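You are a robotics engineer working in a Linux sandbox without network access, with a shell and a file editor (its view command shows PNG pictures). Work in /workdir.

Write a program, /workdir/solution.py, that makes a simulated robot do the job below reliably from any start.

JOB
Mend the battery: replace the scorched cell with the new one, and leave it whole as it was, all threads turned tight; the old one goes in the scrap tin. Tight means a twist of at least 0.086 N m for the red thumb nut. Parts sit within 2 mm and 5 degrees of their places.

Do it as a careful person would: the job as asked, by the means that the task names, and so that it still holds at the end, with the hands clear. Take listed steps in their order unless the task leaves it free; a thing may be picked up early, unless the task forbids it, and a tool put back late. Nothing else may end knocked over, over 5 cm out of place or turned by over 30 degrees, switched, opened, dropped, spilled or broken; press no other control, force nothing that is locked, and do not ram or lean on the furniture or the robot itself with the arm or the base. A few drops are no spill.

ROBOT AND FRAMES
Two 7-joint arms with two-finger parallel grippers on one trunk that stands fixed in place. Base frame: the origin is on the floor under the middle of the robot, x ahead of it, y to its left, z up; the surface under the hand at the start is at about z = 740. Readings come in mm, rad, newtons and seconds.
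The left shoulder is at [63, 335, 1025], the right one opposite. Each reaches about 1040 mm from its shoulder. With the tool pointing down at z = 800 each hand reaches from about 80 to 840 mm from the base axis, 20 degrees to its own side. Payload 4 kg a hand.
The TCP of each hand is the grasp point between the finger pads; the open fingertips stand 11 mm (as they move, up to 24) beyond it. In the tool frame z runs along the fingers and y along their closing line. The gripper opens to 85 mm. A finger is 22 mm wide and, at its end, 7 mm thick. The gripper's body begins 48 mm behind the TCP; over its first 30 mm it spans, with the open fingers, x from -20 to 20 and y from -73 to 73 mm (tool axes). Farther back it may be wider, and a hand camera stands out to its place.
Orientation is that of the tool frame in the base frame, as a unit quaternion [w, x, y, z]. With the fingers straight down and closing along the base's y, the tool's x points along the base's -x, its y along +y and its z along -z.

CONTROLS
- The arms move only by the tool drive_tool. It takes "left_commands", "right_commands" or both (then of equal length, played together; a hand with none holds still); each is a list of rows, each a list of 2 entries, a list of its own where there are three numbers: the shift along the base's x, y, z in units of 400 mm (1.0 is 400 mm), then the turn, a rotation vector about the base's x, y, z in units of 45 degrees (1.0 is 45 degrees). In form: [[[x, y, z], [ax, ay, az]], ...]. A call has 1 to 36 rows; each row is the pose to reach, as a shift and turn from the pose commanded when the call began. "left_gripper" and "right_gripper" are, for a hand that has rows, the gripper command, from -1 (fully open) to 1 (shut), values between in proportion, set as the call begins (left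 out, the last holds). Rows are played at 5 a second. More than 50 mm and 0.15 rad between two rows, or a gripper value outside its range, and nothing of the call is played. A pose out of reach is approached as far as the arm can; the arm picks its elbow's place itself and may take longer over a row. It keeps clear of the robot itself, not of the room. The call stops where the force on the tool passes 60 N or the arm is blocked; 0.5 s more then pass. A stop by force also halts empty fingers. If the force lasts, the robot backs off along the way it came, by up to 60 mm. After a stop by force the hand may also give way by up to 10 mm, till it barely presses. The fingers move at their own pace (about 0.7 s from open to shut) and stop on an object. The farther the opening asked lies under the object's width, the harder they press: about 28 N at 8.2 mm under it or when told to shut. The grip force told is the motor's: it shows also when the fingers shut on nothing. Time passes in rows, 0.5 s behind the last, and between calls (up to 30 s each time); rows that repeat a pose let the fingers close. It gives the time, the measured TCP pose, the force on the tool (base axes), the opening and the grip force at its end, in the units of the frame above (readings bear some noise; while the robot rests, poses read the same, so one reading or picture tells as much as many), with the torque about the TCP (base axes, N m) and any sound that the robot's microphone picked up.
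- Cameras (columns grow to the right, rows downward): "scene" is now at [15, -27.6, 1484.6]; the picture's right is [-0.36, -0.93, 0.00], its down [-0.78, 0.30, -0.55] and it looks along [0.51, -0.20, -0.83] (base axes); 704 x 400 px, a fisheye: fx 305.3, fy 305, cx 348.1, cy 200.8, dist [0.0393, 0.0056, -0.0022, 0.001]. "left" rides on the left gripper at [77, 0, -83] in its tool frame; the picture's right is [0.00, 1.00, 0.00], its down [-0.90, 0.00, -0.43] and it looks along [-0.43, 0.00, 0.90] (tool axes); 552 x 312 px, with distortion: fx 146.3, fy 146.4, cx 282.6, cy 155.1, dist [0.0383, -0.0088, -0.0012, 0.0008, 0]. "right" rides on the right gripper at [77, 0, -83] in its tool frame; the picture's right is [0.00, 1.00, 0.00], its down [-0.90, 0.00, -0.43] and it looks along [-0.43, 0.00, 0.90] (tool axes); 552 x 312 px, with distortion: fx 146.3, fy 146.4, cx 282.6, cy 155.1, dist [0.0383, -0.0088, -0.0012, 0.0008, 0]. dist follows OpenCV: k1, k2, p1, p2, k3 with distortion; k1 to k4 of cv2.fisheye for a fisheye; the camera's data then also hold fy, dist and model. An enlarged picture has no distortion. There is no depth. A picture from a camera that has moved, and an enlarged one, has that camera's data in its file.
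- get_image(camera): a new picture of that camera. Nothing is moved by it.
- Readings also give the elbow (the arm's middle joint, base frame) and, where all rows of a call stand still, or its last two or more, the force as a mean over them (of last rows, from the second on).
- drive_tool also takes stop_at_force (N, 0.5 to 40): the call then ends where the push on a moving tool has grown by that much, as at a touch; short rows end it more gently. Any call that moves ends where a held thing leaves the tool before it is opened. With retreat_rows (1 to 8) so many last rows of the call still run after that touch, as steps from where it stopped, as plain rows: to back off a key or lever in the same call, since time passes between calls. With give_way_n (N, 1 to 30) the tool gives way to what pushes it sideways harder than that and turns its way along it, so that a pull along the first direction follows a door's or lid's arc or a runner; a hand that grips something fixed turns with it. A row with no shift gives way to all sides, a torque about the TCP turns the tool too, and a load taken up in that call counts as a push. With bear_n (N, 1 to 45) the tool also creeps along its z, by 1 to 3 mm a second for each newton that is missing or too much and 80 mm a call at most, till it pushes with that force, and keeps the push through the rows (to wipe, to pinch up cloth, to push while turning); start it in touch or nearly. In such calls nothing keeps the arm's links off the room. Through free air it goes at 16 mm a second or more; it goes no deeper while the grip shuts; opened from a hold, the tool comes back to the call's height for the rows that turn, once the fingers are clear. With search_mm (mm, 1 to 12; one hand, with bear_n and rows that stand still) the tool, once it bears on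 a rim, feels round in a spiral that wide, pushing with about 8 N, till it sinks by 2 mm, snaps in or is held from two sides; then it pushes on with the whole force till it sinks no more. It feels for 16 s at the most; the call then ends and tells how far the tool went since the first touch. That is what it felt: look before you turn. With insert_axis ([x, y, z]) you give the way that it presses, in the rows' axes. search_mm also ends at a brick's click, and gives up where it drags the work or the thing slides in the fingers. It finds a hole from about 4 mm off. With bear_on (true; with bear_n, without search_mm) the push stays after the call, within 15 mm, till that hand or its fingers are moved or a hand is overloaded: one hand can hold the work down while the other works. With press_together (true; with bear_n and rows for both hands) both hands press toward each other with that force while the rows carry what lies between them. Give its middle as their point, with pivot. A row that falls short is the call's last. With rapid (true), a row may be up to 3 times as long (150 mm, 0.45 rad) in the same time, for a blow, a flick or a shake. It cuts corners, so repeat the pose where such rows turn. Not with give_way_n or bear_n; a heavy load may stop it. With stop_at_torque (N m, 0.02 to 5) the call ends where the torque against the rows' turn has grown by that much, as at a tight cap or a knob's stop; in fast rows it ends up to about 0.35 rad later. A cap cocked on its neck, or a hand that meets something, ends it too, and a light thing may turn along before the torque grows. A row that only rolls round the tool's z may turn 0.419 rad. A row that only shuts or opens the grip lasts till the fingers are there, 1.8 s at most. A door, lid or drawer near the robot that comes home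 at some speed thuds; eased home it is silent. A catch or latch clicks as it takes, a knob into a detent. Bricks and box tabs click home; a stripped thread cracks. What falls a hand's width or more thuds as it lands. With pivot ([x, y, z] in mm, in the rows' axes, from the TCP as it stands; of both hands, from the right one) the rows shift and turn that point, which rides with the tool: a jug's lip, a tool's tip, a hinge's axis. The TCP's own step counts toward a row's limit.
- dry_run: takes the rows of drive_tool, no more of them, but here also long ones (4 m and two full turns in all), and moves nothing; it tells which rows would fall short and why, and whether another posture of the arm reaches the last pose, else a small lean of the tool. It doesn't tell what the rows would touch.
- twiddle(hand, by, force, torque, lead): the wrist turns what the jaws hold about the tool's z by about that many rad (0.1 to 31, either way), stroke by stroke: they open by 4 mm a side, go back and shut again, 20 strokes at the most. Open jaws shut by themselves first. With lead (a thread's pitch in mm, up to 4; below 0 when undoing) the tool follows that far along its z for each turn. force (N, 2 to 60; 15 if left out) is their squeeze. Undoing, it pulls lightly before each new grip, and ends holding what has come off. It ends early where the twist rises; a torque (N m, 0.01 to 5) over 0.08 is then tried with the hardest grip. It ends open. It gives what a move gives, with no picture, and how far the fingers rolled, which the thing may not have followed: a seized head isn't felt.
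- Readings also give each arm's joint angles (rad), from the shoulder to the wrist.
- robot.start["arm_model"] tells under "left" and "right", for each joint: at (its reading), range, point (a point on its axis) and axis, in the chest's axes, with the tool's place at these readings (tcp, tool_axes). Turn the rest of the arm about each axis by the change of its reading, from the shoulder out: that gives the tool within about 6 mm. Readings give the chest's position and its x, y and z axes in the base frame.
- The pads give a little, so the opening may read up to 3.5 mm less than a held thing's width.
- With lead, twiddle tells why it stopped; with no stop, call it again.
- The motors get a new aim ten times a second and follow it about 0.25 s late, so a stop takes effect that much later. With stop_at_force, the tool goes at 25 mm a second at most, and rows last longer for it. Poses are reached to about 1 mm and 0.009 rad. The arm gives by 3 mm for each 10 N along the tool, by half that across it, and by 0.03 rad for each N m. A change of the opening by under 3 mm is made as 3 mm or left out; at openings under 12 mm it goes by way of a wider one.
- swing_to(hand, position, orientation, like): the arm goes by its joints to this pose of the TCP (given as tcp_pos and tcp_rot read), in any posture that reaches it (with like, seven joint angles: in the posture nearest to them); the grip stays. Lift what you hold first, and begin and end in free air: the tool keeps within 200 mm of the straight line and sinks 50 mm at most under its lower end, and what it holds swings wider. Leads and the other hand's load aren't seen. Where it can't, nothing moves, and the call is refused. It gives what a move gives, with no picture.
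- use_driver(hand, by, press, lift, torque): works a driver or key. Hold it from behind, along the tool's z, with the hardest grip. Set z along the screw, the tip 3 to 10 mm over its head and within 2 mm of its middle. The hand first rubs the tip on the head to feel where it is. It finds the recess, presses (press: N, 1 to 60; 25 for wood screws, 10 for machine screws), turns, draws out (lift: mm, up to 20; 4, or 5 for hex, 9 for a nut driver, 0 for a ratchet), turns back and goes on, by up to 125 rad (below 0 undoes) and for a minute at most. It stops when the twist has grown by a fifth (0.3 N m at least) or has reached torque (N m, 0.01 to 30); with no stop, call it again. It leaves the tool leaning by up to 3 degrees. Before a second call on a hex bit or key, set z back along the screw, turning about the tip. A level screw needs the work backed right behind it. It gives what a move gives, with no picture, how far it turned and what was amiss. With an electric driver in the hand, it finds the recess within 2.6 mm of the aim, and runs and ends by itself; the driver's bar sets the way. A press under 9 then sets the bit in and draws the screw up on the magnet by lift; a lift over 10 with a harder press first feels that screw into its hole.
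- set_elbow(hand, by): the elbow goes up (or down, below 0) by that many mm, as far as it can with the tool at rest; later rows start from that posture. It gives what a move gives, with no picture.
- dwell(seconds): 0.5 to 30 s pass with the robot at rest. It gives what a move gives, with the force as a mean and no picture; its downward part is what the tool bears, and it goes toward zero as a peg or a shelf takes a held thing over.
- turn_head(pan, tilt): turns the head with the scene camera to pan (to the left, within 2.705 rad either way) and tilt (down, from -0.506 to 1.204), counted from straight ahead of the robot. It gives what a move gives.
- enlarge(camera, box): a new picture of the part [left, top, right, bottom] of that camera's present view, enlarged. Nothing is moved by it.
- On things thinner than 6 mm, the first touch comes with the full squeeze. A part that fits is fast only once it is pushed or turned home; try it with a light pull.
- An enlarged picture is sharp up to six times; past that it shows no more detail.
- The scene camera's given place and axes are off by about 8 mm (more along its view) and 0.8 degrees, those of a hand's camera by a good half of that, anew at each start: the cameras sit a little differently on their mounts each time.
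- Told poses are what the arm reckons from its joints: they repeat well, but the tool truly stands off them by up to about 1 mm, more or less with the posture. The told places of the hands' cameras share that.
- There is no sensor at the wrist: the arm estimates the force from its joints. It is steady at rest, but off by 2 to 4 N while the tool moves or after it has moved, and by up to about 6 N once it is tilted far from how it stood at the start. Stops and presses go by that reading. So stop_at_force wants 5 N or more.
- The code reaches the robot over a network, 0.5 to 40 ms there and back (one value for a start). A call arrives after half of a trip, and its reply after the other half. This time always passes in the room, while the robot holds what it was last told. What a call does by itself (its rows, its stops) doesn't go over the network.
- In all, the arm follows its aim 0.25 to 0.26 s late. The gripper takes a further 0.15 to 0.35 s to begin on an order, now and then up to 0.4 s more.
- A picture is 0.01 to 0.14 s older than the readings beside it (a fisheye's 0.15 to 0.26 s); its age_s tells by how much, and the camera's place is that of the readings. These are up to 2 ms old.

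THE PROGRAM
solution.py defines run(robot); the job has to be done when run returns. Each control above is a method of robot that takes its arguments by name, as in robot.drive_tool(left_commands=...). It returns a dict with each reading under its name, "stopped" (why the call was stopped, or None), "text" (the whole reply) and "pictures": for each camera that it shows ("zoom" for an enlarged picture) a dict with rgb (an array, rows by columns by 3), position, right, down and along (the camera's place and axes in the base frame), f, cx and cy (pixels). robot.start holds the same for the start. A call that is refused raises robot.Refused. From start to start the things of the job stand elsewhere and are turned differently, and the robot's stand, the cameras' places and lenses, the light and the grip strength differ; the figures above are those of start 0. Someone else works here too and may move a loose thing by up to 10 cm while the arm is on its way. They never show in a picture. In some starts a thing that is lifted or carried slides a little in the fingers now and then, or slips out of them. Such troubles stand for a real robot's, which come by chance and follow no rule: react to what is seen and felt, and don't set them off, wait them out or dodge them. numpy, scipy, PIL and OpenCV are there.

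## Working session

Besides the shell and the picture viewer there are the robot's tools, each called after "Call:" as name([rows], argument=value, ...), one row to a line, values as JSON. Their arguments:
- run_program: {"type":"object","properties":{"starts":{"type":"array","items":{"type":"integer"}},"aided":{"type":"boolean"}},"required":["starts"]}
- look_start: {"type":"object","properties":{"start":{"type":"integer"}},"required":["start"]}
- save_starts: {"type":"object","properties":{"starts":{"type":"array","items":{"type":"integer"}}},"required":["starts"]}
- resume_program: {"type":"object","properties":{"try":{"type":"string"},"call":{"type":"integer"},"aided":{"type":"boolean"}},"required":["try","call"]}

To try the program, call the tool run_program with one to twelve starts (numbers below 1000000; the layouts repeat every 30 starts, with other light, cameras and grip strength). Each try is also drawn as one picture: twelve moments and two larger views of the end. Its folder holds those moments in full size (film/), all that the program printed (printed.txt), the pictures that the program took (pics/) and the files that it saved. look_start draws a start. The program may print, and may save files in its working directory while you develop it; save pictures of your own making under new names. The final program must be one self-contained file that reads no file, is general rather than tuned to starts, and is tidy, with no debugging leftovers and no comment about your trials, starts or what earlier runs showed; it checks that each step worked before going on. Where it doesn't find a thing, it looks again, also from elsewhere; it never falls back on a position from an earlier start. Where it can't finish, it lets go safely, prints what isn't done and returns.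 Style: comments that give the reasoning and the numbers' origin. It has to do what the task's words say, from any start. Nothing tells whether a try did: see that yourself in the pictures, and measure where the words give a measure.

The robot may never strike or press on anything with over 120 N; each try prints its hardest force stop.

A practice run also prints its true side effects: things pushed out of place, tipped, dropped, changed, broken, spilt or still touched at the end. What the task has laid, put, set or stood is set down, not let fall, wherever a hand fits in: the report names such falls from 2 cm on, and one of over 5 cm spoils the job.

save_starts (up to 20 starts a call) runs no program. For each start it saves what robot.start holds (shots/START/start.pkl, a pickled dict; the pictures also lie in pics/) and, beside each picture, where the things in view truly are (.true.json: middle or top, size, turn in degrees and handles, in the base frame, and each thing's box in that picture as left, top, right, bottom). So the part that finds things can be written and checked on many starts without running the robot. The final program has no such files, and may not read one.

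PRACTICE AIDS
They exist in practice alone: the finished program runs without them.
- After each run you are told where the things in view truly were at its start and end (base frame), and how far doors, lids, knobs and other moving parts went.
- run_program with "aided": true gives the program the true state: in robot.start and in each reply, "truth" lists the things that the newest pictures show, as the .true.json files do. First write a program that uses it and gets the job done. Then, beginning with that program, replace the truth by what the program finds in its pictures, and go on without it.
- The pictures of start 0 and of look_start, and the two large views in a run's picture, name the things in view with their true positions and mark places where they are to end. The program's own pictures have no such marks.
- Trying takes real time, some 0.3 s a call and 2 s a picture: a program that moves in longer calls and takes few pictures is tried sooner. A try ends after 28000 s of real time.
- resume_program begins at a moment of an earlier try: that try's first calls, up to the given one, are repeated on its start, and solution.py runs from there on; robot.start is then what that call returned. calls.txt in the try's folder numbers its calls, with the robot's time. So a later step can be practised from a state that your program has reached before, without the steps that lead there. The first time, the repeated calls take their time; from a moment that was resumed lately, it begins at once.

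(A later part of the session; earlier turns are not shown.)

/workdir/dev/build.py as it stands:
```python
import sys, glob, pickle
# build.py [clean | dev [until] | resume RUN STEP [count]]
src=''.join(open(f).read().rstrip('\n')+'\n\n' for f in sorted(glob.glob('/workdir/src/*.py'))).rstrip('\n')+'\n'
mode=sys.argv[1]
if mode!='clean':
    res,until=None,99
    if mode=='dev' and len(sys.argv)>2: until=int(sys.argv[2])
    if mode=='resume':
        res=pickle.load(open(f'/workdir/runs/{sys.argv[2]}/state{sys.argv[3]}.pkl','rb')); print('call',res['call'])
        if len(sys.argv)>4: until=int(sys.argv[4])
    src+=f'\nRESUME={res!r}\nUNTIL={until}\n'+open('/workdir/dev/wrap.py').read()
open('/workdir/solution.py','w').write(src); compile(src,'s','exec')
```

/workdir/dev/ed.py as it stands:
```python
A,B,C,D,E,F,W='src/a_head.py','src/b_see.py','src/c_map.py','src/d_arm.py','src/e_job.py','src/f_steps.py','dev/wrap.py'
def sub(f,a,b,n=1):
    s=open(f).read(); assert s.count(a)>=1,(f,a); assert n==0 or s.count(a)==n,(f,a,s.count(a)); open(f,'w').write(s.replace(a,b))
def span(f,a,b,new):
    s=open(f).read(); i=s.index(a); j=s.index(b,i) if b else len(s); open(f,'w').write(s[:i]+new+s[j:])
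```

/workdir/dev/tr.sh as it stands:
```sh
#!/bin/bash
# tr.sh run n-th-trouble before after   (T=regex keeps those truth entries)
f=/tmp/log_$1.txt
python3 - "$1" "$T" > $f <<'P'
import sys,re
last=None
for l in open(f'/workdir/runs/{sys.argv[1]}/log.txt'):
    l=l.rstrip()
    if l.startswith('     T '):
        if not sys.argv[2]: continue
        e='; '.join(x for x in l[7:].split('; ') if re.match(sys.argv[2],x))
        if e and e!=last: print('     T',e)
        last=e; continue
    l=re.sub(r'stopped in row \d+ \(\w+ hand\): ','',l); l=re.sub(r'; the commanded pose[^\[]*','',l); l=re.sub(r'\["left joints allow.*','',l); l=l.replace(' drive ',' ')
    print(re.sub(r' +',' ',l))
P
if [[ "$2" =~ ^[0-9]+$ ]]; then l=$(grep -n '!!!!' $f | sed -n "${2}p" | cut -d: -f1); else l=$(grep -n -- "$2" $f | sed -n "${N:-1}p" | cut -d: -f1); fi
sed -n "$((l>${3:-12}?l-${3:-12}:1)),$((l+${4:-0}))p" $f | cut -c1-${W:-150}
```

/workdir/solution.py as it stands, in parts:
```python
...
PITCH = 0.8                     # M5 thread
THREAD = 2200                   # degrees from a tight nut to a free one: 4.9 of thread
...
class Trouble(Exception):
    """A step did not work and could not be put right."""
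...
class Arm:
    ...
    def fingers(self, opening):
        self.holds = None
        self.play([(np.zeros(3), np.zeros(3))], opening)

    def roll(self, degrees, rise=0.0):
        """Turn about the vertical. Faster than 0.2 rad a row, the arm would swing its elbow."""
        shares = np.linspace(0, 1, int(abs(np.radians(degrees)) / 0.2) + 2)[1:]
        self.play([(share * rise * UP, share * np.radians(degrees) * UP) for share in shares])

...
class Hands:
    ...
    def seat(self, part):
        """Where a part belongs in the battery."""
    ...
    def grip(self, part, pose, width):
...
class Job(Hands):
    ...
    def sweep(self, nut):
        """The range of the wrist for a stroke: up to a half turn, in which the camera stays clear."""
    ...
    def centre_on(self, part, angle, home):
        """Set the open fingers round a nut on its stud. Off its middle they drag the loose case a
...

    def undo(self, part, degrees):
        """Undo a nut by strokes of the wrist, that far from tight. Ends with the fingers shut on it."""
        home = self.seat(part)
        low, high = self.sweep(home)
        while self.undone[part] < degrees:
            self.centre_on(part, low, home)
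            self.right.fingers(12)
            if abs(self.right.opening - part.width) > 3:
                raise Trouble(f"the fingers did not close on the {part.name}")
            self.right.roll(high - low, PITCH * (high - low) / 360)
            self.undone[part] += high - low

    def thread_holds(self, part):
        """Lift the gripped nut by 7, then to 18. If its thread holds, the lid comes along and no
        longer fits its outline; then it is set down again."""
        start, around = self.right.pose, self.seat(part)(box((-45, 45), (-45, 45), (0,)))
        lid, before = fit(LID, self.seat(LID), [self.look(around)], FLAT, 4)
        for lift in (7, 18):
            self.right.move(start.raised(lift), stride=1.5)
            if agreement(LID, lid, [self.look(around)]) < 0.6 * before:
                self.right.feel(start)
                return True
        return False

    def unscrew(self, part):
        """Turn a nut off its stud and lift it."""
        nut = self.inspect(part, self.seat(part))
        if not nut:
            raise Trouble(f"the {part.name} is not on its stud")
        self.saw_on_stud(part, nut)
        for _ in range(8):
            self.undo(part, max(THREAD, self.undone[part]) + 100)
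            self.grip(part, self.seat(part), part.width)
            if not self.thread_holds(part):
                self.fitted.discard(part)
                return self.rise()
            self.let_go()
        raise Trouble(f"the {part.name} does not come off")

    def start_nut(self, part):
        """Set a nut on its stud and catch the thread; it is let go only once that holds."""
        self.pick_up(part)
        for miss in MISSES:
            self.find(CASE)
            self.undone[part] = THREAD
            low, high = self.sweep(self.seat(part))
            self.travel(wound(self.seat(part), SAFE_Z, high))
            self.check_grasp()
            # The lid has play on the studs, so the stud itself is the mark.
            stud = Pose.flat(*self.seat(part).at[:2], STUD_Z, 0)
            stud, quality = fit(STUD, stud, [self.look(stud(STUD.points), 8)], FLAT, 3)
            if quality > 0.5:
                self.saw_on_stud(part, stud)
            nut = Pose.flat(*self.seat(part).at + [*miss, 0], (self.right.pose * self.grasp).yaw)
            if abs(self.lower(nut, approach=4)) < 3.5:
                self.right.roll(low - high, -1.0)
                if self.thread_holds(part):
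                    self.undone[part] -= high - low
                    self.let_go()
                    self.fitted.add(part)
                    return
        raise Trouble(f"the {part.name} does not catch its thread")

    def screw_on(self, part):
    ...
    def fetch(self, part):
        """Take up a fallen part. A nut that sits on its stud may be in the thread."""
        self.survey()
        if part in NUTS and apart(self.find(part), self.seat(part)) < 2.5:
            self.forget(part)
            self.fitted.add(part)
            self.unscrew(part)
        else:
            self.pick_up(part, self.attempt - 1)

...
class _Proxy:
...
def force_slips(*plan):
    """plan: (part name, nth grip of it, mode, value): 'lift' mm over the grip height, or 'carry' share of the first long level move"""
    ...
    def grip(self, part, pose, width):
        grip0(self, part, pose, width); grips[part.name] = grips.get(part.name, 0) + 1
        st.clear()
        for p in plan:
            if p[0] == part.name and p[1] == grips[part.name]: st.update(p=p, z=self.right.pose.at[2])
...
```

```bash
cd /workdir && T='case|nut' dev/tr.sh 027_start24 1 22 62 | cut -c1-140
```

```text
     T case 430 -415 772 y-64 t0; nut 403 -359 798 y-64 t0; nut 457 -471 793 y-64 t0
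 111 185s r 402.5 -358.6 816.9 y-140.1 t0.1 w21.1 F [-0.7 -2.2 0.2] j7 12 ey -446
 112 186s r 402.5 -358.6 816.9 y-140.1 t0.1 w32.3 F [-0.7 -2.2 0.2] j7 12 ey -445
 113 190s r 402.6 -359.3 817.5 y39.9 t0.3 w32.3 F [ 0.3 -0.4 -0.4] j7 -120 ey -313
 fit left nut [114] 403.0 -359.1 791.8 y-65.1 t0.0 d [0.6 0.1 0. ] q0.95
 115 191s r 403.0 -358.2 817.6 y40.0 t0.5 w32.3 F [ 0.5 -2. -0.8] j7 -121 ey -311
     T case 430 -415 772 y-64 t0; nut 403 -359 798 y-65 t0; nut 457 -471 793 y-64 t0
 116 192s r 403.0 -358.2 817.6 y40.5 t0.3 w21.1 F [ 0.5 -1.6 -2.1] j7 -121 ey -311
     T case 430 -415 772 y-65 t0; nut 404 -358 798 y115 t0; nut 456 -471 793 y-65 t0
 117 196s r 403.0 -358.1 817.5 y-139.4 t0.3 w21.1 F [-0.4 -3.3 -2. ] j7 13 ey -449
 118 197s r 403.0 -358.2 817.7 y-139.5 t0.3 w21.1 F [ 0.3 -3. -3. ] j7 13 ey -448
 > thread_holds left nut
 fit lid [119] 429.5 -415.2 783.0 y-64.8 t0.0 d [0.1 0.4 0. ] q1.00
     T case 430 -415 772 y-65 t0; nut 404 -358 805 y115 t0; nut 456 -471 793 y-65 t0
 120 199s r 402.7 -358.4 824.5 y-139.5 t0.3 w21.1 F [-0.7 -1.2 -2.4] j7 14 ey -448
 agree 1.00
     T case 430 -415 772 y-65 t0; nut 404 -358 816 y115 t0; nut 456 -471 793 y-65 t0
 122 201s r 403.1 -358.1 835.6 y-139.5 t0.3 w21.1 F [-0.7 -1.5 -1.8] j7 15 ey -447
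#### FORCED SLIP 122
     T case 430 -415 772 y-65 t0; nut 404 -359 798 y115 t0; nut 456 -471 793 y-65 t0
 123 202s r 403.0 -358.1 835.6 y-139.5 t0.3 w25.7 F [-0.6 -1.5 -1.6] j7 15 ey -447
 124 204s r 403.0 -358.1 835.6 y-139.5 t0.3 w0.0 F [-0.7 -1.6 -1.7] j7 15 ey -447
!!!! TROUBLE 124 thread_holds it slipped out of the fingers (forced)
 > note_fall
 125 205s r 403.0 -358.1 835.6 y-139.5 t0.3 w26.7 F [-0.7 -1.5 -1.7] j7 15 ey -447
 126 206s r 402.7 -357.8 856.4 y-139.5 t0.4 w26.7 F [-1.1 -1.5 -2.3] j7 18 ey -444
 > survey
 127 210s r 461.2 -368.7 1020.2 y89.7 t0.2 w84.8 F [-0.2 -3.4 -1.4] j7 -89 ey -366
 129 212s r 460.5 -509.3 1019.4 y90.2 t0.1 w84.8 F [ 0.8 -2.3 -3. ] j7 -69 ey -409
 fit board [128, 130] 461.1 -470.4 750.0 y8.9 t0.0 d [ 0.5 -2.4 0. ] q0.77
 > find left nut
 131 214s r 402.8 -357.5 856.4 y115.0 t0.1 w40.3 F [-1.2 -3.4 -1.8] j7 -72 ey -386
 fit left nut [132] 403.9 -360.4 794.9 y-65.1 t0.0 d [2.2 0.4 0. ] q0.78
 133 215s r 466.5 -329.6 855.9 y114.9 t0.1 w40.3 F [-0.9 -1.2 -1.6] j7 -76 ey -376
 fit left nut [132, 134] 403.0 -359.1 792.0 y-65.1 t0.4 d [-1.5 -0.2 -2.9] q0.86
 < find 403.0 -359.1 792.0 y-65.1 t0.4
 > unscrew left nut
 135 217s r 402.7 -358.8 855.8 y114.9 t0.3 w40.3 F [ 0.6 -2.8 -0.6] j7 -72 ey -388
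 fit left nut [136] 402.9 -359.1 791.9 y-65.1 t0.0 d [-0. -0.1 0. ] q0.87
 > undo left nut 2440
 137 220s r 403.2 -359.3 856.3 y39.6 t0.1 w32.3 F [ 0.1 -2.2 -3.3] j7 -134 ey -344
 138 221s r 402.2 -358.8 827.6 y40.2 t0.2 w32.3 F [-1.4 -2.2 -1.2] j7 -133 ey -346 g9.0
 139 223s r 402.9 -359.6 817.6 y39.7 t0.2 w32.3 F [-2.6 -3.1 -1.3] j7 -133 ey -347 g9.0
 fit left nut [140] 403.5 -358.8 791.9 y-65.1 t0.0 d [-0.1 0.6 0. ] q0.96
 141 224s r 404.2 -358.9 817.5 y40.1 t0.2 w32.3 F [-2. -2.8 -1.2] j7 -133 ey -345
     T case 430 -415 772 y-65 t0; nut 404 -359 798 y115 t0; nut 457 -471 793 y-65 t0
 142 226s r 403.4 -358.0 817.5 y40.1 t0.1 w21.1 F [-3.2 -0.4 -1.2] j7 -133 ey -345
     T case 457 -394 772 y-34 t0; nut 406 -358 798 y149 t0; nut 508 -429 793 y-34 t0
 143 229s r 404.3 -358.7 818.3 y-140.1 t0.1 w21.4 F [ 1.5 -4.1 -0.6] j7 1 ey -492
     T case 457 -394 772 y-34 t0; nut 406 -358 798 y148 t0; nut 508 -429 793 y-34 t0
 144 230s r 404.3 -358.7 818.3 y-140.1 t0.1 w21.4 F [ 1.6 -4. -0.6] j7 1 ey -492
 > thread_holds left nut
 fit lid [145] 431.0 -406.4 783.0 y-64.6 t0.0 d [-7.2 5. 0. ] q0.11
     T case 456 -393 772 y-35 t0; nut 406 -359 805 y148 t1; nut 507 -428 793 y-34 t0
 146 232s r 404.3 -359.0 825.1 y-140.2 t0.2 w21.4 F [ 0.5 -2.8 -0.9] j7 2 ey -492
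 agree 0.07
     T case 456 -393 772 y-35 t0; nut 406 -359 816 y148 t1; nut 507 -428 793 y-34 t0
 148 234s r 404.6 -358.8 836.1 y-139.8 t0.3 w21.4 F [ 1.4 -2.5 -2.4] j7 4 ey -492
 agree 0.07
 < thread_holds False
     T case 456 -393 772 y-35 t0; nut 405 -358 836 y148 t1; nut 507 -428 793 y-34 t0
 150 235s r 404.0 -357.9 856.4 y-139.8 t0.3 w21.4 F [-1.1 -2.3 -1.6] j7 6 ey -493
 > parking left nut -0.7 0.0 26.4 y-75.0 t0.1
 < parking 352.0 -448.0 750.0 y-110.1 t0.0
 > put_down 352.0 -448.0 750.0 y-110.1 t0.0
 > lower 352.0 -448.0 750.0 y-110.1 t0.0
     T case 456 -393 772 y-35 t0; nut 354 -449 838 y101 t1; nut 507 -428 793 y-34 t0
 151 238s r 352.3 -448.4 855.6 y174.7 t0.4 w21.1 F [ 0.3 -1.9 -1.7] j7 -12 ey -480
     T case 456 -393 772 y-35 t0; nut 354 -449 771 y101 t1; nut 507 -428 793 y-34 t0
 152 242s r 352.7 -447.8 789.0 y174.8 t0.1 w21.1 F [ 0.9 -3.7 -2.5] j7 -24 ey -500 g9.0
     T case 456 -393 772 y-35 t0; nut 354 -449 767 y101 t1; nut 507 -428 793 y-34 t0
 153 243s r 352.5 -448.4 785.2 y174.8 t0.1 w21.1 F [ 0.8 -3. -0.2] j7 -25 ey -500 g9.0
     T case 456 -393 772 y-35 t0; nut 355 -449 765 y101 t1; nut 507 -428 793 y-34 t0
 154 244s r 353.6 -447.9 782.4 y174.8 t0.1 w21.1 F [ 1.1 -1.6 -0.9] j7 -25 ey -500 g9.0
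     T case 456 -393 772 y-35 t0; nut 354 -449 756 y101 t1; nut 507 -428 793 y-34 t0
 155 246s r 352.6 -448.5 774.0 y174.7 t0.6 w21.1 F [-0.8 -2.2 -2.1] j7 -25 ey -506 g9.0 STOP force
 156 247s r 352.8 -448.1 773.9 y175.2 t0.3 w21.1 F [ 0.1 -2.3 -1.1] j7 -26 ey -500 g9.0 STOP force
 < lower -2.514031454783776
 off [ 0.2 0. -2.5]
     T case 456 -393 772 y-35 t0; nut 354 -449 756 y102 t0; nut 507 -428 793 y-34 t0
 157 248s r 352.8 -448.1 773.9 y175.2 t0.3 w30.4 F [-0.2 -1.4 -2.1] j7 -26 ey -500
 158 250s r 352.7 -448.0 855.5 y175.2 t0.3 w30.4 F [ 0.4 -2.2 -2.4] j7 -12 ey -479
==== 2 take off the left nut attempt 1 call 158 t 249.7
==== 3 take off the right nut attempt 0 call 158 t 249.7
 > survey
```

```bash
cd /workdir && T='case|nut' dev/tr.sh 026_start21 "> thread_holds" 24 3 | cut -c1-110; for s in 24 25 28 29; do echo == $s; T='case|nut' dev/tr.sh 027_start$s "==== 2" 0 2000 | awk '/==== 4/{exit} /FORCED/{p=1} /> parking/{p=0} p' | grep -E "^ T|FORCED|TROUBLE|> undo|< thread|<.find" | cut -c1-110; done
```

```text
 123 189s r 419.7 -470.2 817.5 y-156.2 t0.2 w32.4 F [ 0.7 1.8 -0.8] j7 20 ey -489
 124 193s r 419.7 -469.8 817.6 y23.5 t0.2 w32.4 F [ 0. 2.7 -0.1] j7 -116 ey -358
 fit left nut [125] 418.0 -468.8 791.0 y-81.8 t0.0 d [-0.2 -1.4 0. ] q0.82
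 126 194s r 418.4 -469.4 816.5 y23.5 t0.5 w32.4 F [0.8 2.5 1.1] j7 -116 ey -360
     T case 430 -531 772 y-79 t0; nut 419 -470 797 y-80 t0; nut 441 -591 793 y-79 t0
 127 196s r 418.5 -469.7 816.5 y23.7 t0.3 w21.2 F [-0.4 1.2 1.5] j7 -116 ey -360
     T case 430 -530 772 y-79 t0; nut 418 -469 798 y99 t0; nut 441 -591 793 y-79 t0
 128 199s r 418.6 -468.9 816.9 y-156.3 t0.5 w21.2 F [-1. 0.7 1.8] j7 19 ey -486
 129 201s r 418.6 -468.9 816.9 y-156.3 t0.5 w32.4 F [-1. 0.8 1.5] j7 19 ey -486
 130 205s r 418.4 -468.5 816.9 y23.4 t0.3 w32.4 F [-0.5 1.1 2. ] j7 -116 ey -356
 fit left nut [131] 417.8 -468.3 791.4 y-81.8 t0.0 d [-0.5 -0.1 0. ] q0.83
 132 206s r 417.9 -470.0 817.4 y23.5 t0.3 w32.4 F [-0.6 1.1 0.8] j7 -116 ey -357
     T case 430 -529 772 y-79 t0; nut 418 -469 798 y99 t0; nut 441 -590 793 y-79 t0
 133 207s r 417.5 -469.1 817.2 y23.5 t0.5 w21.2 F [-1.8 2. -0.3] j7 -116 ey -358
     T case 429 -530 772 y-79 t0; nut 417 -469 798 y-81 t0; nut 441 -591 793 y-79 t0
 134 211s r 417.5 -469.2 817.6 y-156.2 t0.2 w21.2 F [-0.7 4.6 -0.6] j7 19 ey -490
 135 212s r 417.8 -469.9 817.4 y-156.7 t0.2 w32.4 F [-1.2 3.2 -0.6] j7 19 ey -490
 136 216s r 417.7 -469.3 817.9 y23.7 t0.1 w32.4 F [-0.6 1.4 -1.2] j7 -115 ey -356
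 fit left nut [137] 416.6 -468.6 791.8 y-81.8 t0.0 d [ 0.1 -1.2 0. ] q0.81
 138 217s r 417.7 -469.4 817.2 y23.7 t0.1 w32.4 F [-0.1 0.7 0. ] j7 -115 ey -356
 139 218s r 417.6 -469.1 817.2 y23.7 t0.2 w21.2 F [-0.6 0.7 0.8] j7 -115 ey -356
     T case 430 -530 772 y-79 t0; nut 419 -469 799 y99 t0; nut 441 -591 793 y-79 t0
 140 222s r 417.4 -469.7 817.9 y-156.5 t0.1 w21.2 F [-1. 2.6 0.4] j7 19 ey -489
 141 223s r 417.4 -469.7 818.1 y-156.6 t0.1 w21.2 F [-0.5 2.7 0.4] j7 19 ey -489
 > thread_holds left nut
 fit lid [142] 429.1 -529.7 783.0 y-79.4 t0.0 d [0.3 3.7 0. ] q0.96
     T case 430 -530 772 y-79 t0; nut 419 -469 806 y99 t0; nut 441 -591 793 y-79 t0
 143 225s r 417.4 -469.1 824.9 y-156.6 t0.1 w21.2 F [ 0.8 0.8 -1.4] j7 20 ey -487
== 24
#### FORCED SLIP 122
!!!! TROUBLE 124 thread_holds it slipped out of the fingers (forced)
 < find 403.0 -359.1 792.0 y-65.1 t0.4
 > undo left nut 2440
 < thread_holds False
#### FORCED SLIP 258
!!!! TROUBLE 260 unscrew it slipped out of the fingers (forced)
 < find 509.1 -433.4 791.4 y-34.2 t0.9
 > undo right nut 2440
 < thread_holds False
== 25
#### FORCED SLIP 122
!!!! TROUBLE 124 thread_holds it slipped out of the fingers (forced)
 < find 371.8 -387.2 791.8 y-63.9 t0.5
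 > undo left nut 2440
 < thread_holds False
#### FORCED SLIP 275
!!!! TROUBLE 277 unscrew it slipped out of the fingers (forced)
 < find 497.7 -370.8 791.5 y6.1 t1.6
 > undo right nut 2440
 < thread_holds False
== 28
#### FORCED SLIP 122
!!!! TROUBLE 124 thread_holds it slipped out of the fingers (forced)
 < find 430.1 -483.6 792.4 y-97.9 t1.6
 > undo left nut 2440
 < thread_holds False
== 29
#### FORCED SLIP 122
!!!! TROUBLE 124 thread_holds it slipped out of the fingers (forced)
 < find 403.2 -473.1 791.7 y-78.4 t0.2
 > undo left nut 2440
 < thread_holds False
#### FORCED SLIP 258
!!!! TROUBLE 260 unscrew it slipped out of the fingers (forced)
 < find 523.7 -521.6 792.0 y-23.1 t0.4
 > undo right nut 2440
 < thread_holds False
```

```bash
cd /workdir && for s in 24 25 28 29; do echo == $s; T='case|nut' dev/tr.sh 027_start$s "==== 2" 0 2000 | awk '/==== 4/{exit} /FORCED/{p=1} /> parking/{p=0} p' | grep -E "^ +T|FORCED|> undo|< thread|w21" | cut -c1-110 | awk '/> undo/{q=1} /< thread/{q=0; print} q'; done
```

```text
== 24
 > undo left nut 2440
     T case 430 -415 772 y-65 t0; nut 404 -359 798 y115 t0; nut 457 -471 793 y-65 t0
 142 226s r 403.4 -358.0 817.5 y40.1 t0.1 w21.1 F [-3.2 -0.4 -1.2] j7 -133 ey -345
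     T case 457 -394 772 y-34 t0; nut 406 -358 798 y149 t0; nut 508 -429 793 y-34 t0
 143 229s r 404.3 -358.7 818.3 y-140.1 t0.1 w21.4 F [ 1.5 -4.1 -0.6] j7 1 ey -492
     T case 457 -394 772 y-34 t0; nut 406 -358 798 y148 t0; nut 508 -429 793 y-34 t0
 144 230s r 404.3 -358.7 818.3 y-140.1 t0.1 w21.4 F [ 1.6 -4. -0.6] j7 1 ey -492
     T case 456 -393 772 y-35 t0; nut 406 -359 805 y148 t1; nut 507 -428 793 y-34 t0
 146 232s r 404.3 -359.0 825.1 y-140.2 t0.2 w21.4 F [ 0.5 -2.8 -0.9] j7 2 ey -492
     T case 456 -393 772 y-35 t0; nut 406 -359 816 y148 t1; nut 507 -428 793 y-34 t0
 148 234s r 404.6 -358.8 836.1 y-139.8 t0.3 w21.4 F [ 1.4 -2.5 -2.4] j7 4 ey -492
 < thread_holds False
 > undo right nut 2440
     T case 460 -396 772 y-37 t0; nut 354 -449 756 y102 t0; nut 510 -434 798 y138 t0
 278 448s r 508.8 -432.8 817.9 y31.3 t0.2 w21.1 F [-1.8 -1.8 -1.3] j7 -142 ey -417
     T case 460 -483 772 y47 t0; nut 351 -453 756 y84 t0; nut 502 -438 798 y-137 t0
 279 452s r 509.2 -432.6 818.1 y-148.7 t0.0 w21.4 F [-1.6 -1. -4. ] j7 2 ey -568
 280 452s r 509.2 -432.6 818.1 y-148.7 t0.0 w21.4 F [-1.6 -1. -3.9] j7 2 ey -568
     T case 460 -483 772 y47 t0; nut 351 -453 756 y84 t0; nut 502 -439 806 y-137 t1
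 282 454s r 509.4 -433.5 825.4 y-148.7 t0.1 w21.4 F [ 0.4 -2. -2.3] j7 2 ey -567
     T case 460 -483 772 y47 t0; nut 351 -453 756 y84 t0; nut 502 -437 816 y-137 t1
 284 457s r 509.1 -432.4 836.1 y-148.7 t0.3 w21.4 F [ 0.6 -2.5 -2.2] j7 4 ey -566
 < thread_holds False
== 25
 > undo left nut 2440
 142 225s r 373.1 -386.8 816.9 y34.4 t0.4 w21.6 F [-0.3 1.3 1.1] j7 -127 ey -351
     T case 435 -379 773 y7 t1; nut 374 -385 800 y178 t1; nut 497 -371 794 y7 t1
 143 229s r 372.6 -386.5 817.1 y-145.4 t0.4 w21.6 F [ 0.6 -0.8 1. ] j7 3 ey -484
 144 230s r 372.6 -386.5 817.1 y-145.4 t0.4 w21.6 F [ 0.4 -0.6 1. ] j7 3 ey -484
     T case 435 -378 772 y6 t0; nut 374 -385 807 y178 t1; nut 497 -371 793 y6 t0
 146 232s r 372.8 -386.3 824.8 y-145.4 t0.4 w21.6 F [-0.1 -2. 0.7] j7 5 ey -483
     T case 435 -378 772 y6 t0; nut 374 -386 817 y178 t1; nut 497 -371 793 y6 t0
 148 234s r 372.9 -386.7 834.7 y-145.4 t0.4 w21.6 F [-0.1 -0.4 -0.3] j7 6 ey -481
 < thread_holds False
 > undo right nut 2440
 295 475s r 499.0 -370.7 818.1 y39.4 t0.1 w21.6 F [-1.3 0.3 1.4] j7 -121 ey -310
     T case 464 -421 772 y55 t0; nut 351 -539 756 y-48 t0; nut 499 -370 798 y-131 t0
 296 479s r 498.0 -370.8 818.2 y-141.1 t0.1 w21.6 F [-2.6 3.1 -0.4] j7 18 ey -456
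 297 480s r 498.1 -370.8 818.2 y-141.1 t0.1 w21.6 F [-2.6 3.1 -0.2] j7 18 ey -456
     T case 465 -421 775 y56 t3; nut 351 -539 756 y-48 t0; nut 499 -370 804 y-131 t3
 299 481s r 498.2 -371.4 824.0 y-140.7 t0.3 w21.6 F [-1.7 -0.2 -2.5] j7 19 ey -457
     T case 466 -420 772 y56 t0; nut 351 -539 756 y-48 t0; nut 499 -370 818 y-131 t3
 301 484s r 498.4 -370.6 837.9 y-141.4 t0.2 w21.6 F [-1.8 0.9 -1. ] j7 19 ey -455
 < thread_holds False
== 28
 > undo left nut 2440
 142 229s r 430.7 -482.2 817.8 y21.7 t0.6 w21.8 F [-1.3 2.3 2. ] j7 -124 ey -388
     T case 496 -475 772 y6 t0; nut 434 -481 798 y-171 t0; nut 557 -468 793 y6 t0
 143 233s r 430.5 -482.3 817.9 y-158.5 t0.5 w21.1 F [-3.3 -0.6 0.9] j7 11 ey -520
 144 234s r 430.5 -482.3 817.9 y-158.5 t0.5 w21.1 F [-3.6 -0.5 0.8] j7 11 ey -520
     T case 495 -475 776 y6 t3; nut 435 -482 806 y-172 t3; nut 557 -468 794 y6 t3
 146 236s r 431.0 -482.8 825.5 y-158.5 t0.6 w21.1 F [-0.8 -0.5 -1.9] j7 12 ey -519
     T case 491 -476 782 y6 t8; nut 433 -481 816 y-173 t8; nut 555 -469 795 y6 t8
 148 238s r 429.6 -482.1 835.7 y-158.4 t0.6 w21.1 F [-0.3 -0.5 -1.8] j7 14 ey -517
 < thread_holds False
== 29
 > undo left nut 2440
     T case 416 -534 772 y-79 t0; nut 404 -473 798 y96 t0; nut 427 -595 793 y-79 t0
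 142 230s r 403.5 -472.7 818.4 y22.0 t0.6 w21.2 F [-1.9 3.2 -0.2] j7 -118 ey -368
     T case 466 -496 772 y-23 t0; nut 409 -472 798 y155 t0; nut 523 -520 793 y-23 t0
 143 234s r 404.1 -473.4 818.2 y-158.2 t0.4 w21.2 F [-0.4 -2.1 -0.6] j7 16 ey -495
 144 235s r 404.1 -473.4 818.2 y-158.2 t0.4 w21.2 F [ 0. -1.9 -0.7] j7 16 ey -495
     T case 465 -494 772 y-23 t0; nut 408 -471 805 y155 t1; nut 522 -518 793 y-23 t0
 146 236s r 403.3 -473.1 825.7 y-158.1 t0.4 w21.2 F [ 0.4 -0.6 -0.3] j7 17 ey -493
     T case 465 -494 772 y-23 t0; nut 409 -472 815 y155 t1; nut 522 -518 793 y-23 t0
 148 239s r 404.2 -473.9 835.4 y-158.0 t0.4 w21.2 F [-1. 0.5 -1.4] j7 18 ey -490
 < thread_holds False
 > undo right nut 2440
     T case 467 -496 772 y-23 t0; nut 337 -552 756 y110 t0; nut 524 -521 798 y157 t0
 278 455s r 523.5 -520.4 818.8 y21.9 t0.5 w21.2 F [ 0. 0.4 -1. ] j7 -131 ey -420
     T case 487 -579 772 y63 t0; nut 337 -552 756 y110 t0; nut 516 -524 798 y-115 t0
 279 459s r 522.2 -522.2 818.7 y-158.4 t0.5 w21.2 F [-2.3 -1.5 0. ] j7 15 ey -560
 280 460s r 522.3 -522.2 818.7 y-158.4 t0.5 w21.2 F [-2.2 -1.4 -0.1] j7 15 ey -560
     T case 489 -578 772 y63 t0; nut 337 -552 756 y110 t0; nut 517 -524 805 y-114 t1
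 282 462s r 523.4 -521.5 826.0 y-157.7 t0.3 w21.2 F [-1.3 0.1 -0.9] j7 16 ey -559
     T case 489 -578 772 y63 t0; nut 337 -552 756 y110 t0; nut 516 -524 816 y-115 t1
 284 464s r 522.6 -521.4 836.3 y-158.8 t0.3 w21.2 F [-1.1 0.3 -1.1] j7 15 ey -556
 < thread_holds False
```

```bash
cd /workdir && cat > /tmp/e3.py <<'EOF'
exec(open('dev/ed.py').read())
span(F,'    def undo(','    def thread_holds','''    def undo(self, part, degrees):
        """Undo a nut by strokes of the wrist, that far from tight, and grip it."""
        home = self.seat(part)
        low, high = self.sweep(home)
        if self.undone[part] >= degrees:
            self.centre_on(part, high, home)
        while self.undone[part] < degrees:
            self.centre_on(part, low, home)
            self.right.fingers(12)
            if abs(self.right.opening - part.width) > 3:
                raise Trouble(f"the fingers did not close on the {part.name}")
            self.right.roll(high - low, PITCH * (high - low) / 360)
            self.undone[part] += high - low
        self.grip(part, self.seat(part), part.width)

''')
sub(F,'''        for lift in (7, 18):
''','''        if before < 0.4:
            raise Trouble("the case has moved")
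        for lift in (7, 18):
''')
sub(F,'''        for _ in range(8):
            self.undo(part, max(THREAD, self.undone[part]) + 100)
            self.grip(part, self.seat(part), part.width)
''','''        for beyond in range(100, 1500, 180):
            self.undo(part, THREAD + beyond)
''')
sub(F,'''        """Take up a fallen part. A nut that sits on its stud may be in the thread."""''',
'''        """Take up a fallen part. A nut that sits on its stud may be in the thread; it is tried with a
        pull first, since at the very mouth of the thread it would jam if it were turned back."""''')
sub(F,'''            self.fitted.add(part)
            self.unscrew(part)
''','''            self.fitted.add(part)
            self.undone[part] = THREAD + 100
            self.unscrew(part)
''')
EOF
python3 /tmp/e3.py && python3 dev/build.py dev 8 && cat >> solution.py <<'EOF'
force_slips(('left nut',1,'lift',18),('right nut',1,'lift',25),('lid',1,'lift',24),('clamp bar',1,'lift',24),('scorched cell',1,'lift',22),('new cell',1,'carry',0.99))
EOF
grep -h -E "agree|PROBE" runs/027*/log.txt | awk '{$1=$1};1' | paste -sd' ' | cut -c1-3000
```

```text
agree 1.00 agree 0.07 agree 0.07 agree 1.00 agree 1.00 agree 0.00 agree 0.00 PROBE lid 0.91 True [0.7 0.2 0. ] 0.20278524827159572 PROBE clamp bar 0.85 True [-0.7 0.6 0. ] 0.039500071286795446 agree 0.98 agree 0.00 agree 0.00 agree 0.98 agree 1.00 agree 0.00 agree 0.00 PROBE lid 0.78 True [-0.6 0.1 0. ] 0.3718117354692936 PROBE clamp bar 0.9 True [-0.1 -0.2 0. ] 0.020672808435051593 agree 0.90 agree 0.00 agree 0.00 agree 0.93 agree 0.00 agree 0.03 agree 0.95 agree 0.83 agree 0.00 agree 0.01 PROBE right nut 0.85 True [ 1.3 -0.5 0. ] 0.0 PROBE lid 0.92 True [ 0.4 -0.3 0. ] 0.1528013986554413 PROBE clamp bar 0.84 True [-0.3 -0.2 0. ] -0.020627483072246378
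```

Call:
run_program(starts=[24,25,28,29], aided=true)

```text
start 24: the program ran to its end; ended at 843 s after 511 calls; force stops 0; side effects: none; picture: runs/028_start24/film.png
truly, at the start (base frame, mm): battery case middle [429.0, -412.0, 772.0], turned -65.0 degrees; battery case lid middle [429.0, -412.0, 797.0], turned -65.0 degrees; cell middle [587.0, -438.0, 759.0], turned 163.0 degrees; red thumb nut middle [403.0, -356.0, 793.0], turned -65.0 degrees; red thumb nut middle [455.0, -469.0, 793.0], turned -65.0 degrees; scrap tin top [492.0, -559.0, 754.0], turned 152.0 degrees; mailer right front ear middle [338.0, -60.0, 741.0], turned to -0.0 degrees (shut 90.0, open 0.0); mailer right outer wall middle [425.0, -70.0, 741.0], turned to -0.0 degrees (shut 90.0, open 0.0); label middle [525.0, -190.0, 816.0], turned -90.0 degrees; mailer right wall top middle [425.0, -105.0, 741.0], turned to 0.0 degrees (shut 90.0, open 0.0); mailer front wall middle [337.0, 50.0, 741.0], turned to 0.0 degrees (shut 90.0, open 0.0); mailer middle [425.0, 50.0, 741.0], turned -90.0 degrees; mailer right inner wall middle [425.0, -139.0, 741.0], turned to 0.0 degrees (shut 90.0, open 0.0); green kit board middle [461.0, -469.0, 748.0], turned -81.0 degrees; mailer right back ear middle [512.0, -60.0, 741.0], turned to 0.0 degrees (shut 90.0, open 0.0); scrap tin middle [492.0, -559.0, 761.0], turned 152.0 degrees
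truly, at the end (base frame, mm): battery case middle [430.0, -425.0, 772.0], turned -62.0 degrees; white clamp bar middle [557.0, -509.0, 754.0], turned -62.0 degrees; battery case lid middle [382.0, -574.0, 764.0], turned -77.0 degrees; cell middle [413.0, -394.0, 765.0], turned -62.0 degrees; cell middle [430.0, -425.0, 765.0], turned -62.0 degrees; cell middle [447.0, -457.0, 765.0], turned -62.0 degrees; red thumb nut middle [357.0, -455.0, 756.0], turned 75.0 degrees; red thumb nut middle [533.0, -409.0, 756.0], turned 114.0 degrees; scorched cell middle [500.0, -547.0, 763.0], turned 64.0 degrees; scrap tin top [492.0, -560.0, 754.0], turned 152.0 degrees; green kit board middle [461.0, -469.0, 748.0], turned -81.0 degrees; scrap tin middle [492.0, -560.0, 761.0], turned 152.0 degrees; microcontroller middle [425.0, -212.0, 748.0], turned -4.0 degrees; label middle [525.0, -190.0, 816.0], turned -90.0 degrees; label feeder middle [586.0, -190.0, 777.0], turned -90.0 degrees; mailer right inner wall middle [425.0, -139.0, 741.0], turned to 0.0 degrees (shut 90.0, open 0.0)
truly, parts that move: mailer right front ear turns from 90 (shut) to 0 (open) degrees: -0 at the start, -0 to -0 on the way, -0 at the end; mailer right outer wall turns from 90 (shut) to 0 (open) degrees: -0 at the start, -0 to -0 on the way, -0 at the end; mailer right wall top turns from 90 (shut) to 0 (open) degrees: 0 at the start, 0 to 0 on the way, 0 at the end; mailer front wall turns from 90 (shut) to 0 (open) degrees: 0 at the start, 0 to 0 on the way, 0 at the end; mailer right inner wall turns from 90 (shut) to 0 (open) degrees: 0 at the start, 0 to 0 on the way, 0 at the end; mailer right back ear turns from 90 (shut) to 0 (open) degrees: 0 at the start, 0 to 0 on the way, 0 at the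 end; mailer left front ear turns from 90 (shut) to 0 (open) degrees: -0 at the start, -0 to -0 on the way, -0 at the end; mailer left outer wall turns from 90 (shut) to 0 (open) degrees: -0 at the start, -0 to -0 on the way, -0 at the end
take off the left nut: it slipped out of the fingers (forced)
take off the right nut: it slipped out of the fingers (forced)
take off the lid: it slipped out of the fingers (forced)
take off the clamp bar: it slipped out of the fingers (forced)
put the scorched cell in the tin: it slipped out of the fingers (forced)
fit the new cell: it slipped out of the fingers (forced)
fit the new cell: the new cell does not sit in its clips
The battery is mended.

start 25: the program ran to its end; ended at 497 s after 316 calls; force stops 0; side effects: none; picture: runs/028_start25/film.png
truly, at the start (base frame, mm): battery case middle [400.0, -446.0, 772.0], turned -64.0 degrees; battery case lid middle [400.0, -446.0, 797.0], turned -64.0 degrees; cell middle [567.0, -313.0, 759.0], turned 6.0 degrees; red thumb nut middle [373.0, -390.0, 793.0], turned -64.0 degrees; red thumb nut middle [427.0, -502.0, 793.0], turned -64.0 degrees; scrap tin top [527.0, -503.0, 754.0], turned -89.0 degrees; label middle [475.0, -140.0, 816.0], turned -90.0 degrees; mailer right outer wall middle [375.0, -20.0, 741.0], turned to -0.0 degrees (shut 90.0, open 0.0); mailer right wall top middle [375.0, -55.0, 741.0], turned to 0.0 degrees (shut 90.0, open 0.0); mailer right inner wall middle [375.0, -89.0, 741.0], turned to 0.0 degrees (shut 90.0, open 0.0); mailer right back ear middle [462.0, -10.0, 741.0], turned to 0.0 degrees (shut 90.0, open 0.0); mailer right front ear middle [288.0, -10.0, 741.0], turned to -0.0 degrees (shut 90.0, open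 0.0); scrap tin middle [527.0, -503.0, 761.0], turned -89.0 degrees; mailer middle [375.0, 100.0, 741.0], turned -90.0 degrees; mailer back wall middle [463.0, 100.0, 741.0], turned to -0.0 degrees (shut 90.0, open 0.0); mailer front wall middle [287.0, 100.0, 741.0], turned to 0.0 degrees (shut 90.0, open 0.0)
truly, at the end (base frame, mm): battery case middle [412.0, -553.0, 771.0], turned 77.0 degrees; white clamp bar middle [412.0, -554.0, 778.0], turned 77.0 degrees; battery case lid middle [412.0, -555.0, 796.0], turned 77.0 degrees; cell middle [568.0, -312.0, 759.0], turned 6.0 degrees; red thumb nut middle [477.0, -402.0, 756.0], turned 63.0 degrees; red thumb nut middle [426.0, -494.0, 798.0], turned -88.0 degrees; scrap tin top [527.0, -503.0, 754.0], turned -89.0 degrees; green kit board middle [425.0, -405.0, 748.0], turned -89.0 degrees; scrap tin middle [527.0, -503.0, 761.0], turned -89.0 degrees; mailer middle [375.0, 100.0, 741.0], turned -90.0 degrees; mailer front wall middle [287.0, 100.0, 741.0], turned to 0.0 degrees (shut 90.0, open 0.0); mailer back wall middle [463.0, 100.0, 741.0], turned to -0.0 degrees (shut 90.0, open 0.0); battery leaflet middle [702.0, -437.0, 873.0], turned -92.0 degrees; mailer right outer wall middle [375.0, -20.0, 741.0], turned to -0.0 degrees (shut 90.0, open 0.0); mailer left outer wall middle [375.0, 220.0, 741.0], turned to -0.0 degrees (shut 90.0, open 0.0); label middle [475.0, -140.0, 816.0], turned -90.0 degrees
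truly, parts that move: mailer right outer wall turns from 90 (shut) to 0 (open) degrees: -0 at the start, -0 to -0 on the way, -0 at the end; mailer right wall top turns from 90 (shut) to 0 (open) degrees: 0 at the start, 0 to 0 on the way, 0 at the end; mailer right inner wall turns from 90 (shut) to 0 (open) degrees: 0 at the start, 0 to 0 on the way, 0 at the end; mailer right back ear turns from 90 (shut) to 0 (open) degrees: 0 at the start, 0 to 0 on the way, 0 at the end; mailer right front ear turns from 90 (shut) to 0 (open) degrees: -0 at the start, -0 to -0 on the way, -0 at the end; mailer back wall turns from 90 (shut) to 0 (open) degrees: -0 at the start, -0 to -0 on the way, -0 at the end; mailer front wall turns from 90 (shut) to 0 (open) degrees: 0 at the start, 0 to 0 on the way, 0 at the end; mailer left outer wall turns from 90 (shut) to 0 (open) degrees: -0 at the start, -0 to -0 on the way, -0 at the end
take off the left nut: it slipped out of the fingers (forced)
take off the right nut: it slipped out of the fingers (forced)
take off the right nut: the case has moved
take off the right nut: the right nut is not on its stud
take off the right nut: the right nut is not on its stud
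take off the right nut: the right nut is not on its stud
Not done: take off the right nut; take off the lid; take off the clamp bar; put the scorched cell in the tin; fit the new cell

start 28: the program ran to its end; ended at 332 s after 210 calls; force stops 0; side effects: none; picture: runs/028_start28/film.png
truly, at the start (base frame, mm): battery case middle [425.0, -537.0, 772.0], turned -98.0 degrees; battery case lid middle [425.0, -537.0, 797.0], turned -98.0 degrees; cell middle [376.0, -397.0, 759.0], turned -51.0 degrees; red thumb nut middle [433.0, -475.0, 793.0], turned -98.0 degrees; red thumb nut middle [416.0, -598.0, 793.0], turned -98.0 degrees; scrap tin top [537.0, -481.0, 754.0], turned 100.0 degrees; mailer middle [375.0, 0.0, 741.0], turned -90.0 degrees; mailer right outer wall middle [375.0, -120.0, 741.0], turned to -0.0 degrees (shut 90.0, open 0.0); mailer front wall middle [287.0, 0.0, 741.0], turned to 0.0 degrees (shut 90.0, open 0.0); label middle [475.0, -240.0, 816.0], turned -90.0 degrees; mailer back wall middle [463.0, 0.0, 741.0], turned to -0.0 degrees (shut 90.0, open 0.0); mailer right front ear middle [288.0, -110.0, 741.0], turned to -0.0 degrees (shut 90.0, open 0.0); mailer right wall top middle [375.0, -155.0, 741.0], turned to 0.0 degrees (shut 90.0, open 0.0); mailer right back ear middle [462.0, -110.0, 741.0], turned to 0.0 degrees (shut 90.0, open 0.0); mailer right inner wall middle [375.0, -189.0, 741.0], turned to 0.0 degrees (shut 90.0, open 0.0); mailer left outer wall middle [375.0, 120.0, 741.0], turned to -0.0 degrees (shut 90.0, open 0.0)
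truly, at the end (base frame, mm): battery case middle [490.0, -475.0, 772.0], turned 6.0 degrees; battery case lid middle [490.0, -475.0, 797.0], turned 6.0 degrees; cell middle [375.0, -395.0, 759.0], turned -51.0 degrees; red thumb nut middle [429.0, -481.0, 798.0], turned -170.0 degrees; red thumb nut middle [552.0, -469.0, 793.0], turned 6.0 degrees; scrap tin top [607.0, -428.0, 750.0], turned 135.0 degrees; green kit board middle [435.0, -514.0, 748.0], turned -84.0 degrees; mailer left outer wall middle [375.0, 120.0, 741.0], turned to -0.0 degrees (shut 90.0, open 0.0); mailer left wall top middle [375.0, 155.0, 741.0], turned to 0.0 degrees (shut 90.0, open 0.0); scrap tin middle [607.0, -428.0, 757.0], turned 135.0 degrees; mailer left front ear middle [288.0, 110.0, 741.0], turned to -0.0 degrees (shut 90.0, open 0.0); mailer left back ear middle [462.0, 110.0, 741.0], turned to 0.0 degrees (shut 90.0, open 0.0); mailer left inner wall middle [375.0, 189.0, 741.0], turned to 0.0 degrees (shut 90.0, open 0.0); mailer middle [375.0, 0.0, 741.0], turned -90.0 degrees; mailer front wall middle [287.0, 0.0, 741.0], turned to 0.0 degrees (shut 90.0, open 0.0); label middle [475.0, -240.0, 816.0], turned -90.0 degrees
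truly, parts that move: mailer right outer wall turns from 90 (shut) to 0 (open) degrees: -0 at the start, -0 to -0 on the way, -0 at the end; mailer front wall turns from 90 (shut) to 0 (open) degrees: 0 at the start, 0 to 0 on the way, 0 at the end; mailer back wall turns from 90 (shut) to 0 (open) degrees: -0 at the start, -0 to -0 on the way, -0 at the end; mailer right front ear turns from 90 (shut) to 0 (open) degrees: -0 at the start, -0 to -0 on the way, -0 at the end; mailer right wall top turns from 90 (shut) to 0 (open) degrees: 0 at the start, 0 to 0 on the way, 0 at the end; mailer right back ear turns from 90 (shut) to 0 (open) degrees: 0 at the start, 0 to 0 on the way, 0 at the end; mailer right inner wall turns from 90 (shut) to 0 (open) degrees: 0 at the start, 0 to 0 on the way, 0 at the end; mailer left outer wall turns from 90 (shut) to 0 (open) degrees: -0 at the start, -0 to -0 on the way, -0 at the end
take off the left nut: it slipped out of the fingers (forced)
take off the left nut: the case has moved
take off the left nut: the left nut is not between the fingers
take off the left nut: the left nut is not between the fingers
take off the left nut: the left nut is not between the fingers
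Not done: take off the left nut; take off the right nut; take off the lid; take off the clamp bar; put the scorched cell in the tin; fit the new cell

start 29: the program ran to its end; ended at 743 s after 446 calls; force stops 0; side effects: none; picture: runs/028_start29/film.png
truly, at the start (base frame, mm): battery case middle [413.0, -532.0, 772.0], turned -78.0 degrees; battery case lid middle [413.0, -532.0, 797.0], turned -78.0 degrees; cell middle [558.0, -383.0, 759.0], turned 176.0 degrees; red thumb nut middle [401.0, -471.0, 793.0], turned -78.0 degrees; red thumb nut middle [426.0, -593.0, 793.0], turned -78.0 degrees; scrap tin top [536.0, -515.0, 754.0], turned 175.0 degrees; scrap tin middle [536.0, -515.0, 761.0], turned 175.0 degrees; label middle [475.0, -190.0, 816.0], turned -90.0 degrees; green kit board middle [431.0, -479.0, 748.0], turned -85.0 degrees; label feeder middle [536.0, -190.0, 777.0], turned -90.0 degrees; mailer right lid wing middle [550.0, -50.0, 741.0], turned to 0.0 degrees (shut 90.0, open 0.0); battery leaflet middle [741.0, -420.0, 873.0], turned -82.0 degrees; mailer right back ear middle [462.0, -60.0, 741.0], turned to 0.0 degrees (shut 90.0, open 0.0); mailer lid middle [549.0, 50.0, 741.0], turned to -0.0 degrees (shut 90.0, open 0.0); mailer back wall middle [463.0, 50.0, 741.0], turned to -0.0 degrees (shut 90.0, open 0.0); mailer tuck flap middle [632.0, 50.0, 741.0], turned to -0.0 degrees (shut 90.0, open 0.0)
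truly, at the end (base frame, mm): battery case middle [417.0, -538.0, 772.0], turned -78.0 degrees; white clamp bar middle [515.0, -610.0, 754.0], turned -154.0 degrees; battery case lid middle [382.0, -398.0, 764.0], turned -154.0 degrees; cell middle [410.0, -503.0, 765.0], turned -78.0 degrees; cell middle [417.0, -538.0, 765.0], turned -79.0 degrees; cell middle [425.0, -573.0, 765.0], turned -78.0 degrees; red thumb nut middle [333.0, -551.0, 756.0], turned 51.0 degrees; red thumb nut middle [341.0, -603.0, 756.0], turned 50.0 degrees; scorched cell middle [537.0, -518.0, 763.0], turned -96.0 degrees; scrap tin top [536.0, -516.0, 754.0], turned 175.0 degrees; green kit board middle [431.0, -479.0, 748.0], turned -85.0 degrees; scrap tin middle [536.0, -516.0, 761.0], turned 175.0 degrees; mailer middle [375.0, 50.0, 741.0], turned -90.0 degrees; mailer left outer wall middle [375.0, 170.0, 741.0], turned to -0.0 degrees (shut 90.0, open 0.0); mailer front wall middle [287.0, 50.0, 741.0], turned to 0.0 degrees (shut 90.0, open 0.0); mailer back wall middle [463.0, 50.0, 741.0], turned to -0.0 degrees (shut 90.0, open 0.0)
truly, parts that move: mailer right lid wing turns from 90 (shut) to 0 (open) degrees: 0 at the start, 0 to 0 on the way, 0 at the end; mailer right back ear turns from 90 (shut) to 0 (open) degrees: 0 at the start, 0 to 0 on the way, 0 at the end; mailer lid turns from 90 (shut) to 0 (open) degrees: -0 at the start, -0 to -0 on the way, -0 at the end; mailer back wall turns from 90 (shut) to 0 (open) degrees: -0 at the start, -0 to -0 on the way, -0 at the end; mailer tuck flap turns from 90 (shut) to 0 (open) degrees: -0 at the start, -0 to -0 on the way, -0 at the end; mailer left outer wall turns from 90 (shut) to 0 (open) degrees: -0 at the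 start, -0 to -0 on the way, -0 at the end; mailer front wall turns from 90 (shut) to 0 (open) degrees: 0 at the start, 0 to 0 on the way, 0 at the end; mailer left wall top turns from 90 (shut) to 0 (open) degrees: 0 at the start, 0 to 0 on the way, 0 at the end
take off the left nut: it slipped out of the fingers (forced)
take off the right nut: it slipped out of the fingers (forced)
take off the lid: it slipped out of the fingers (forced)
take off the clamp bar: it slipped out of the fingers (forced)
put the scorched cell in the tin: it slipped out of the fingers (forced)
fit the new cell: it slipped out of the fingers (forced)
The battery is mended.
```

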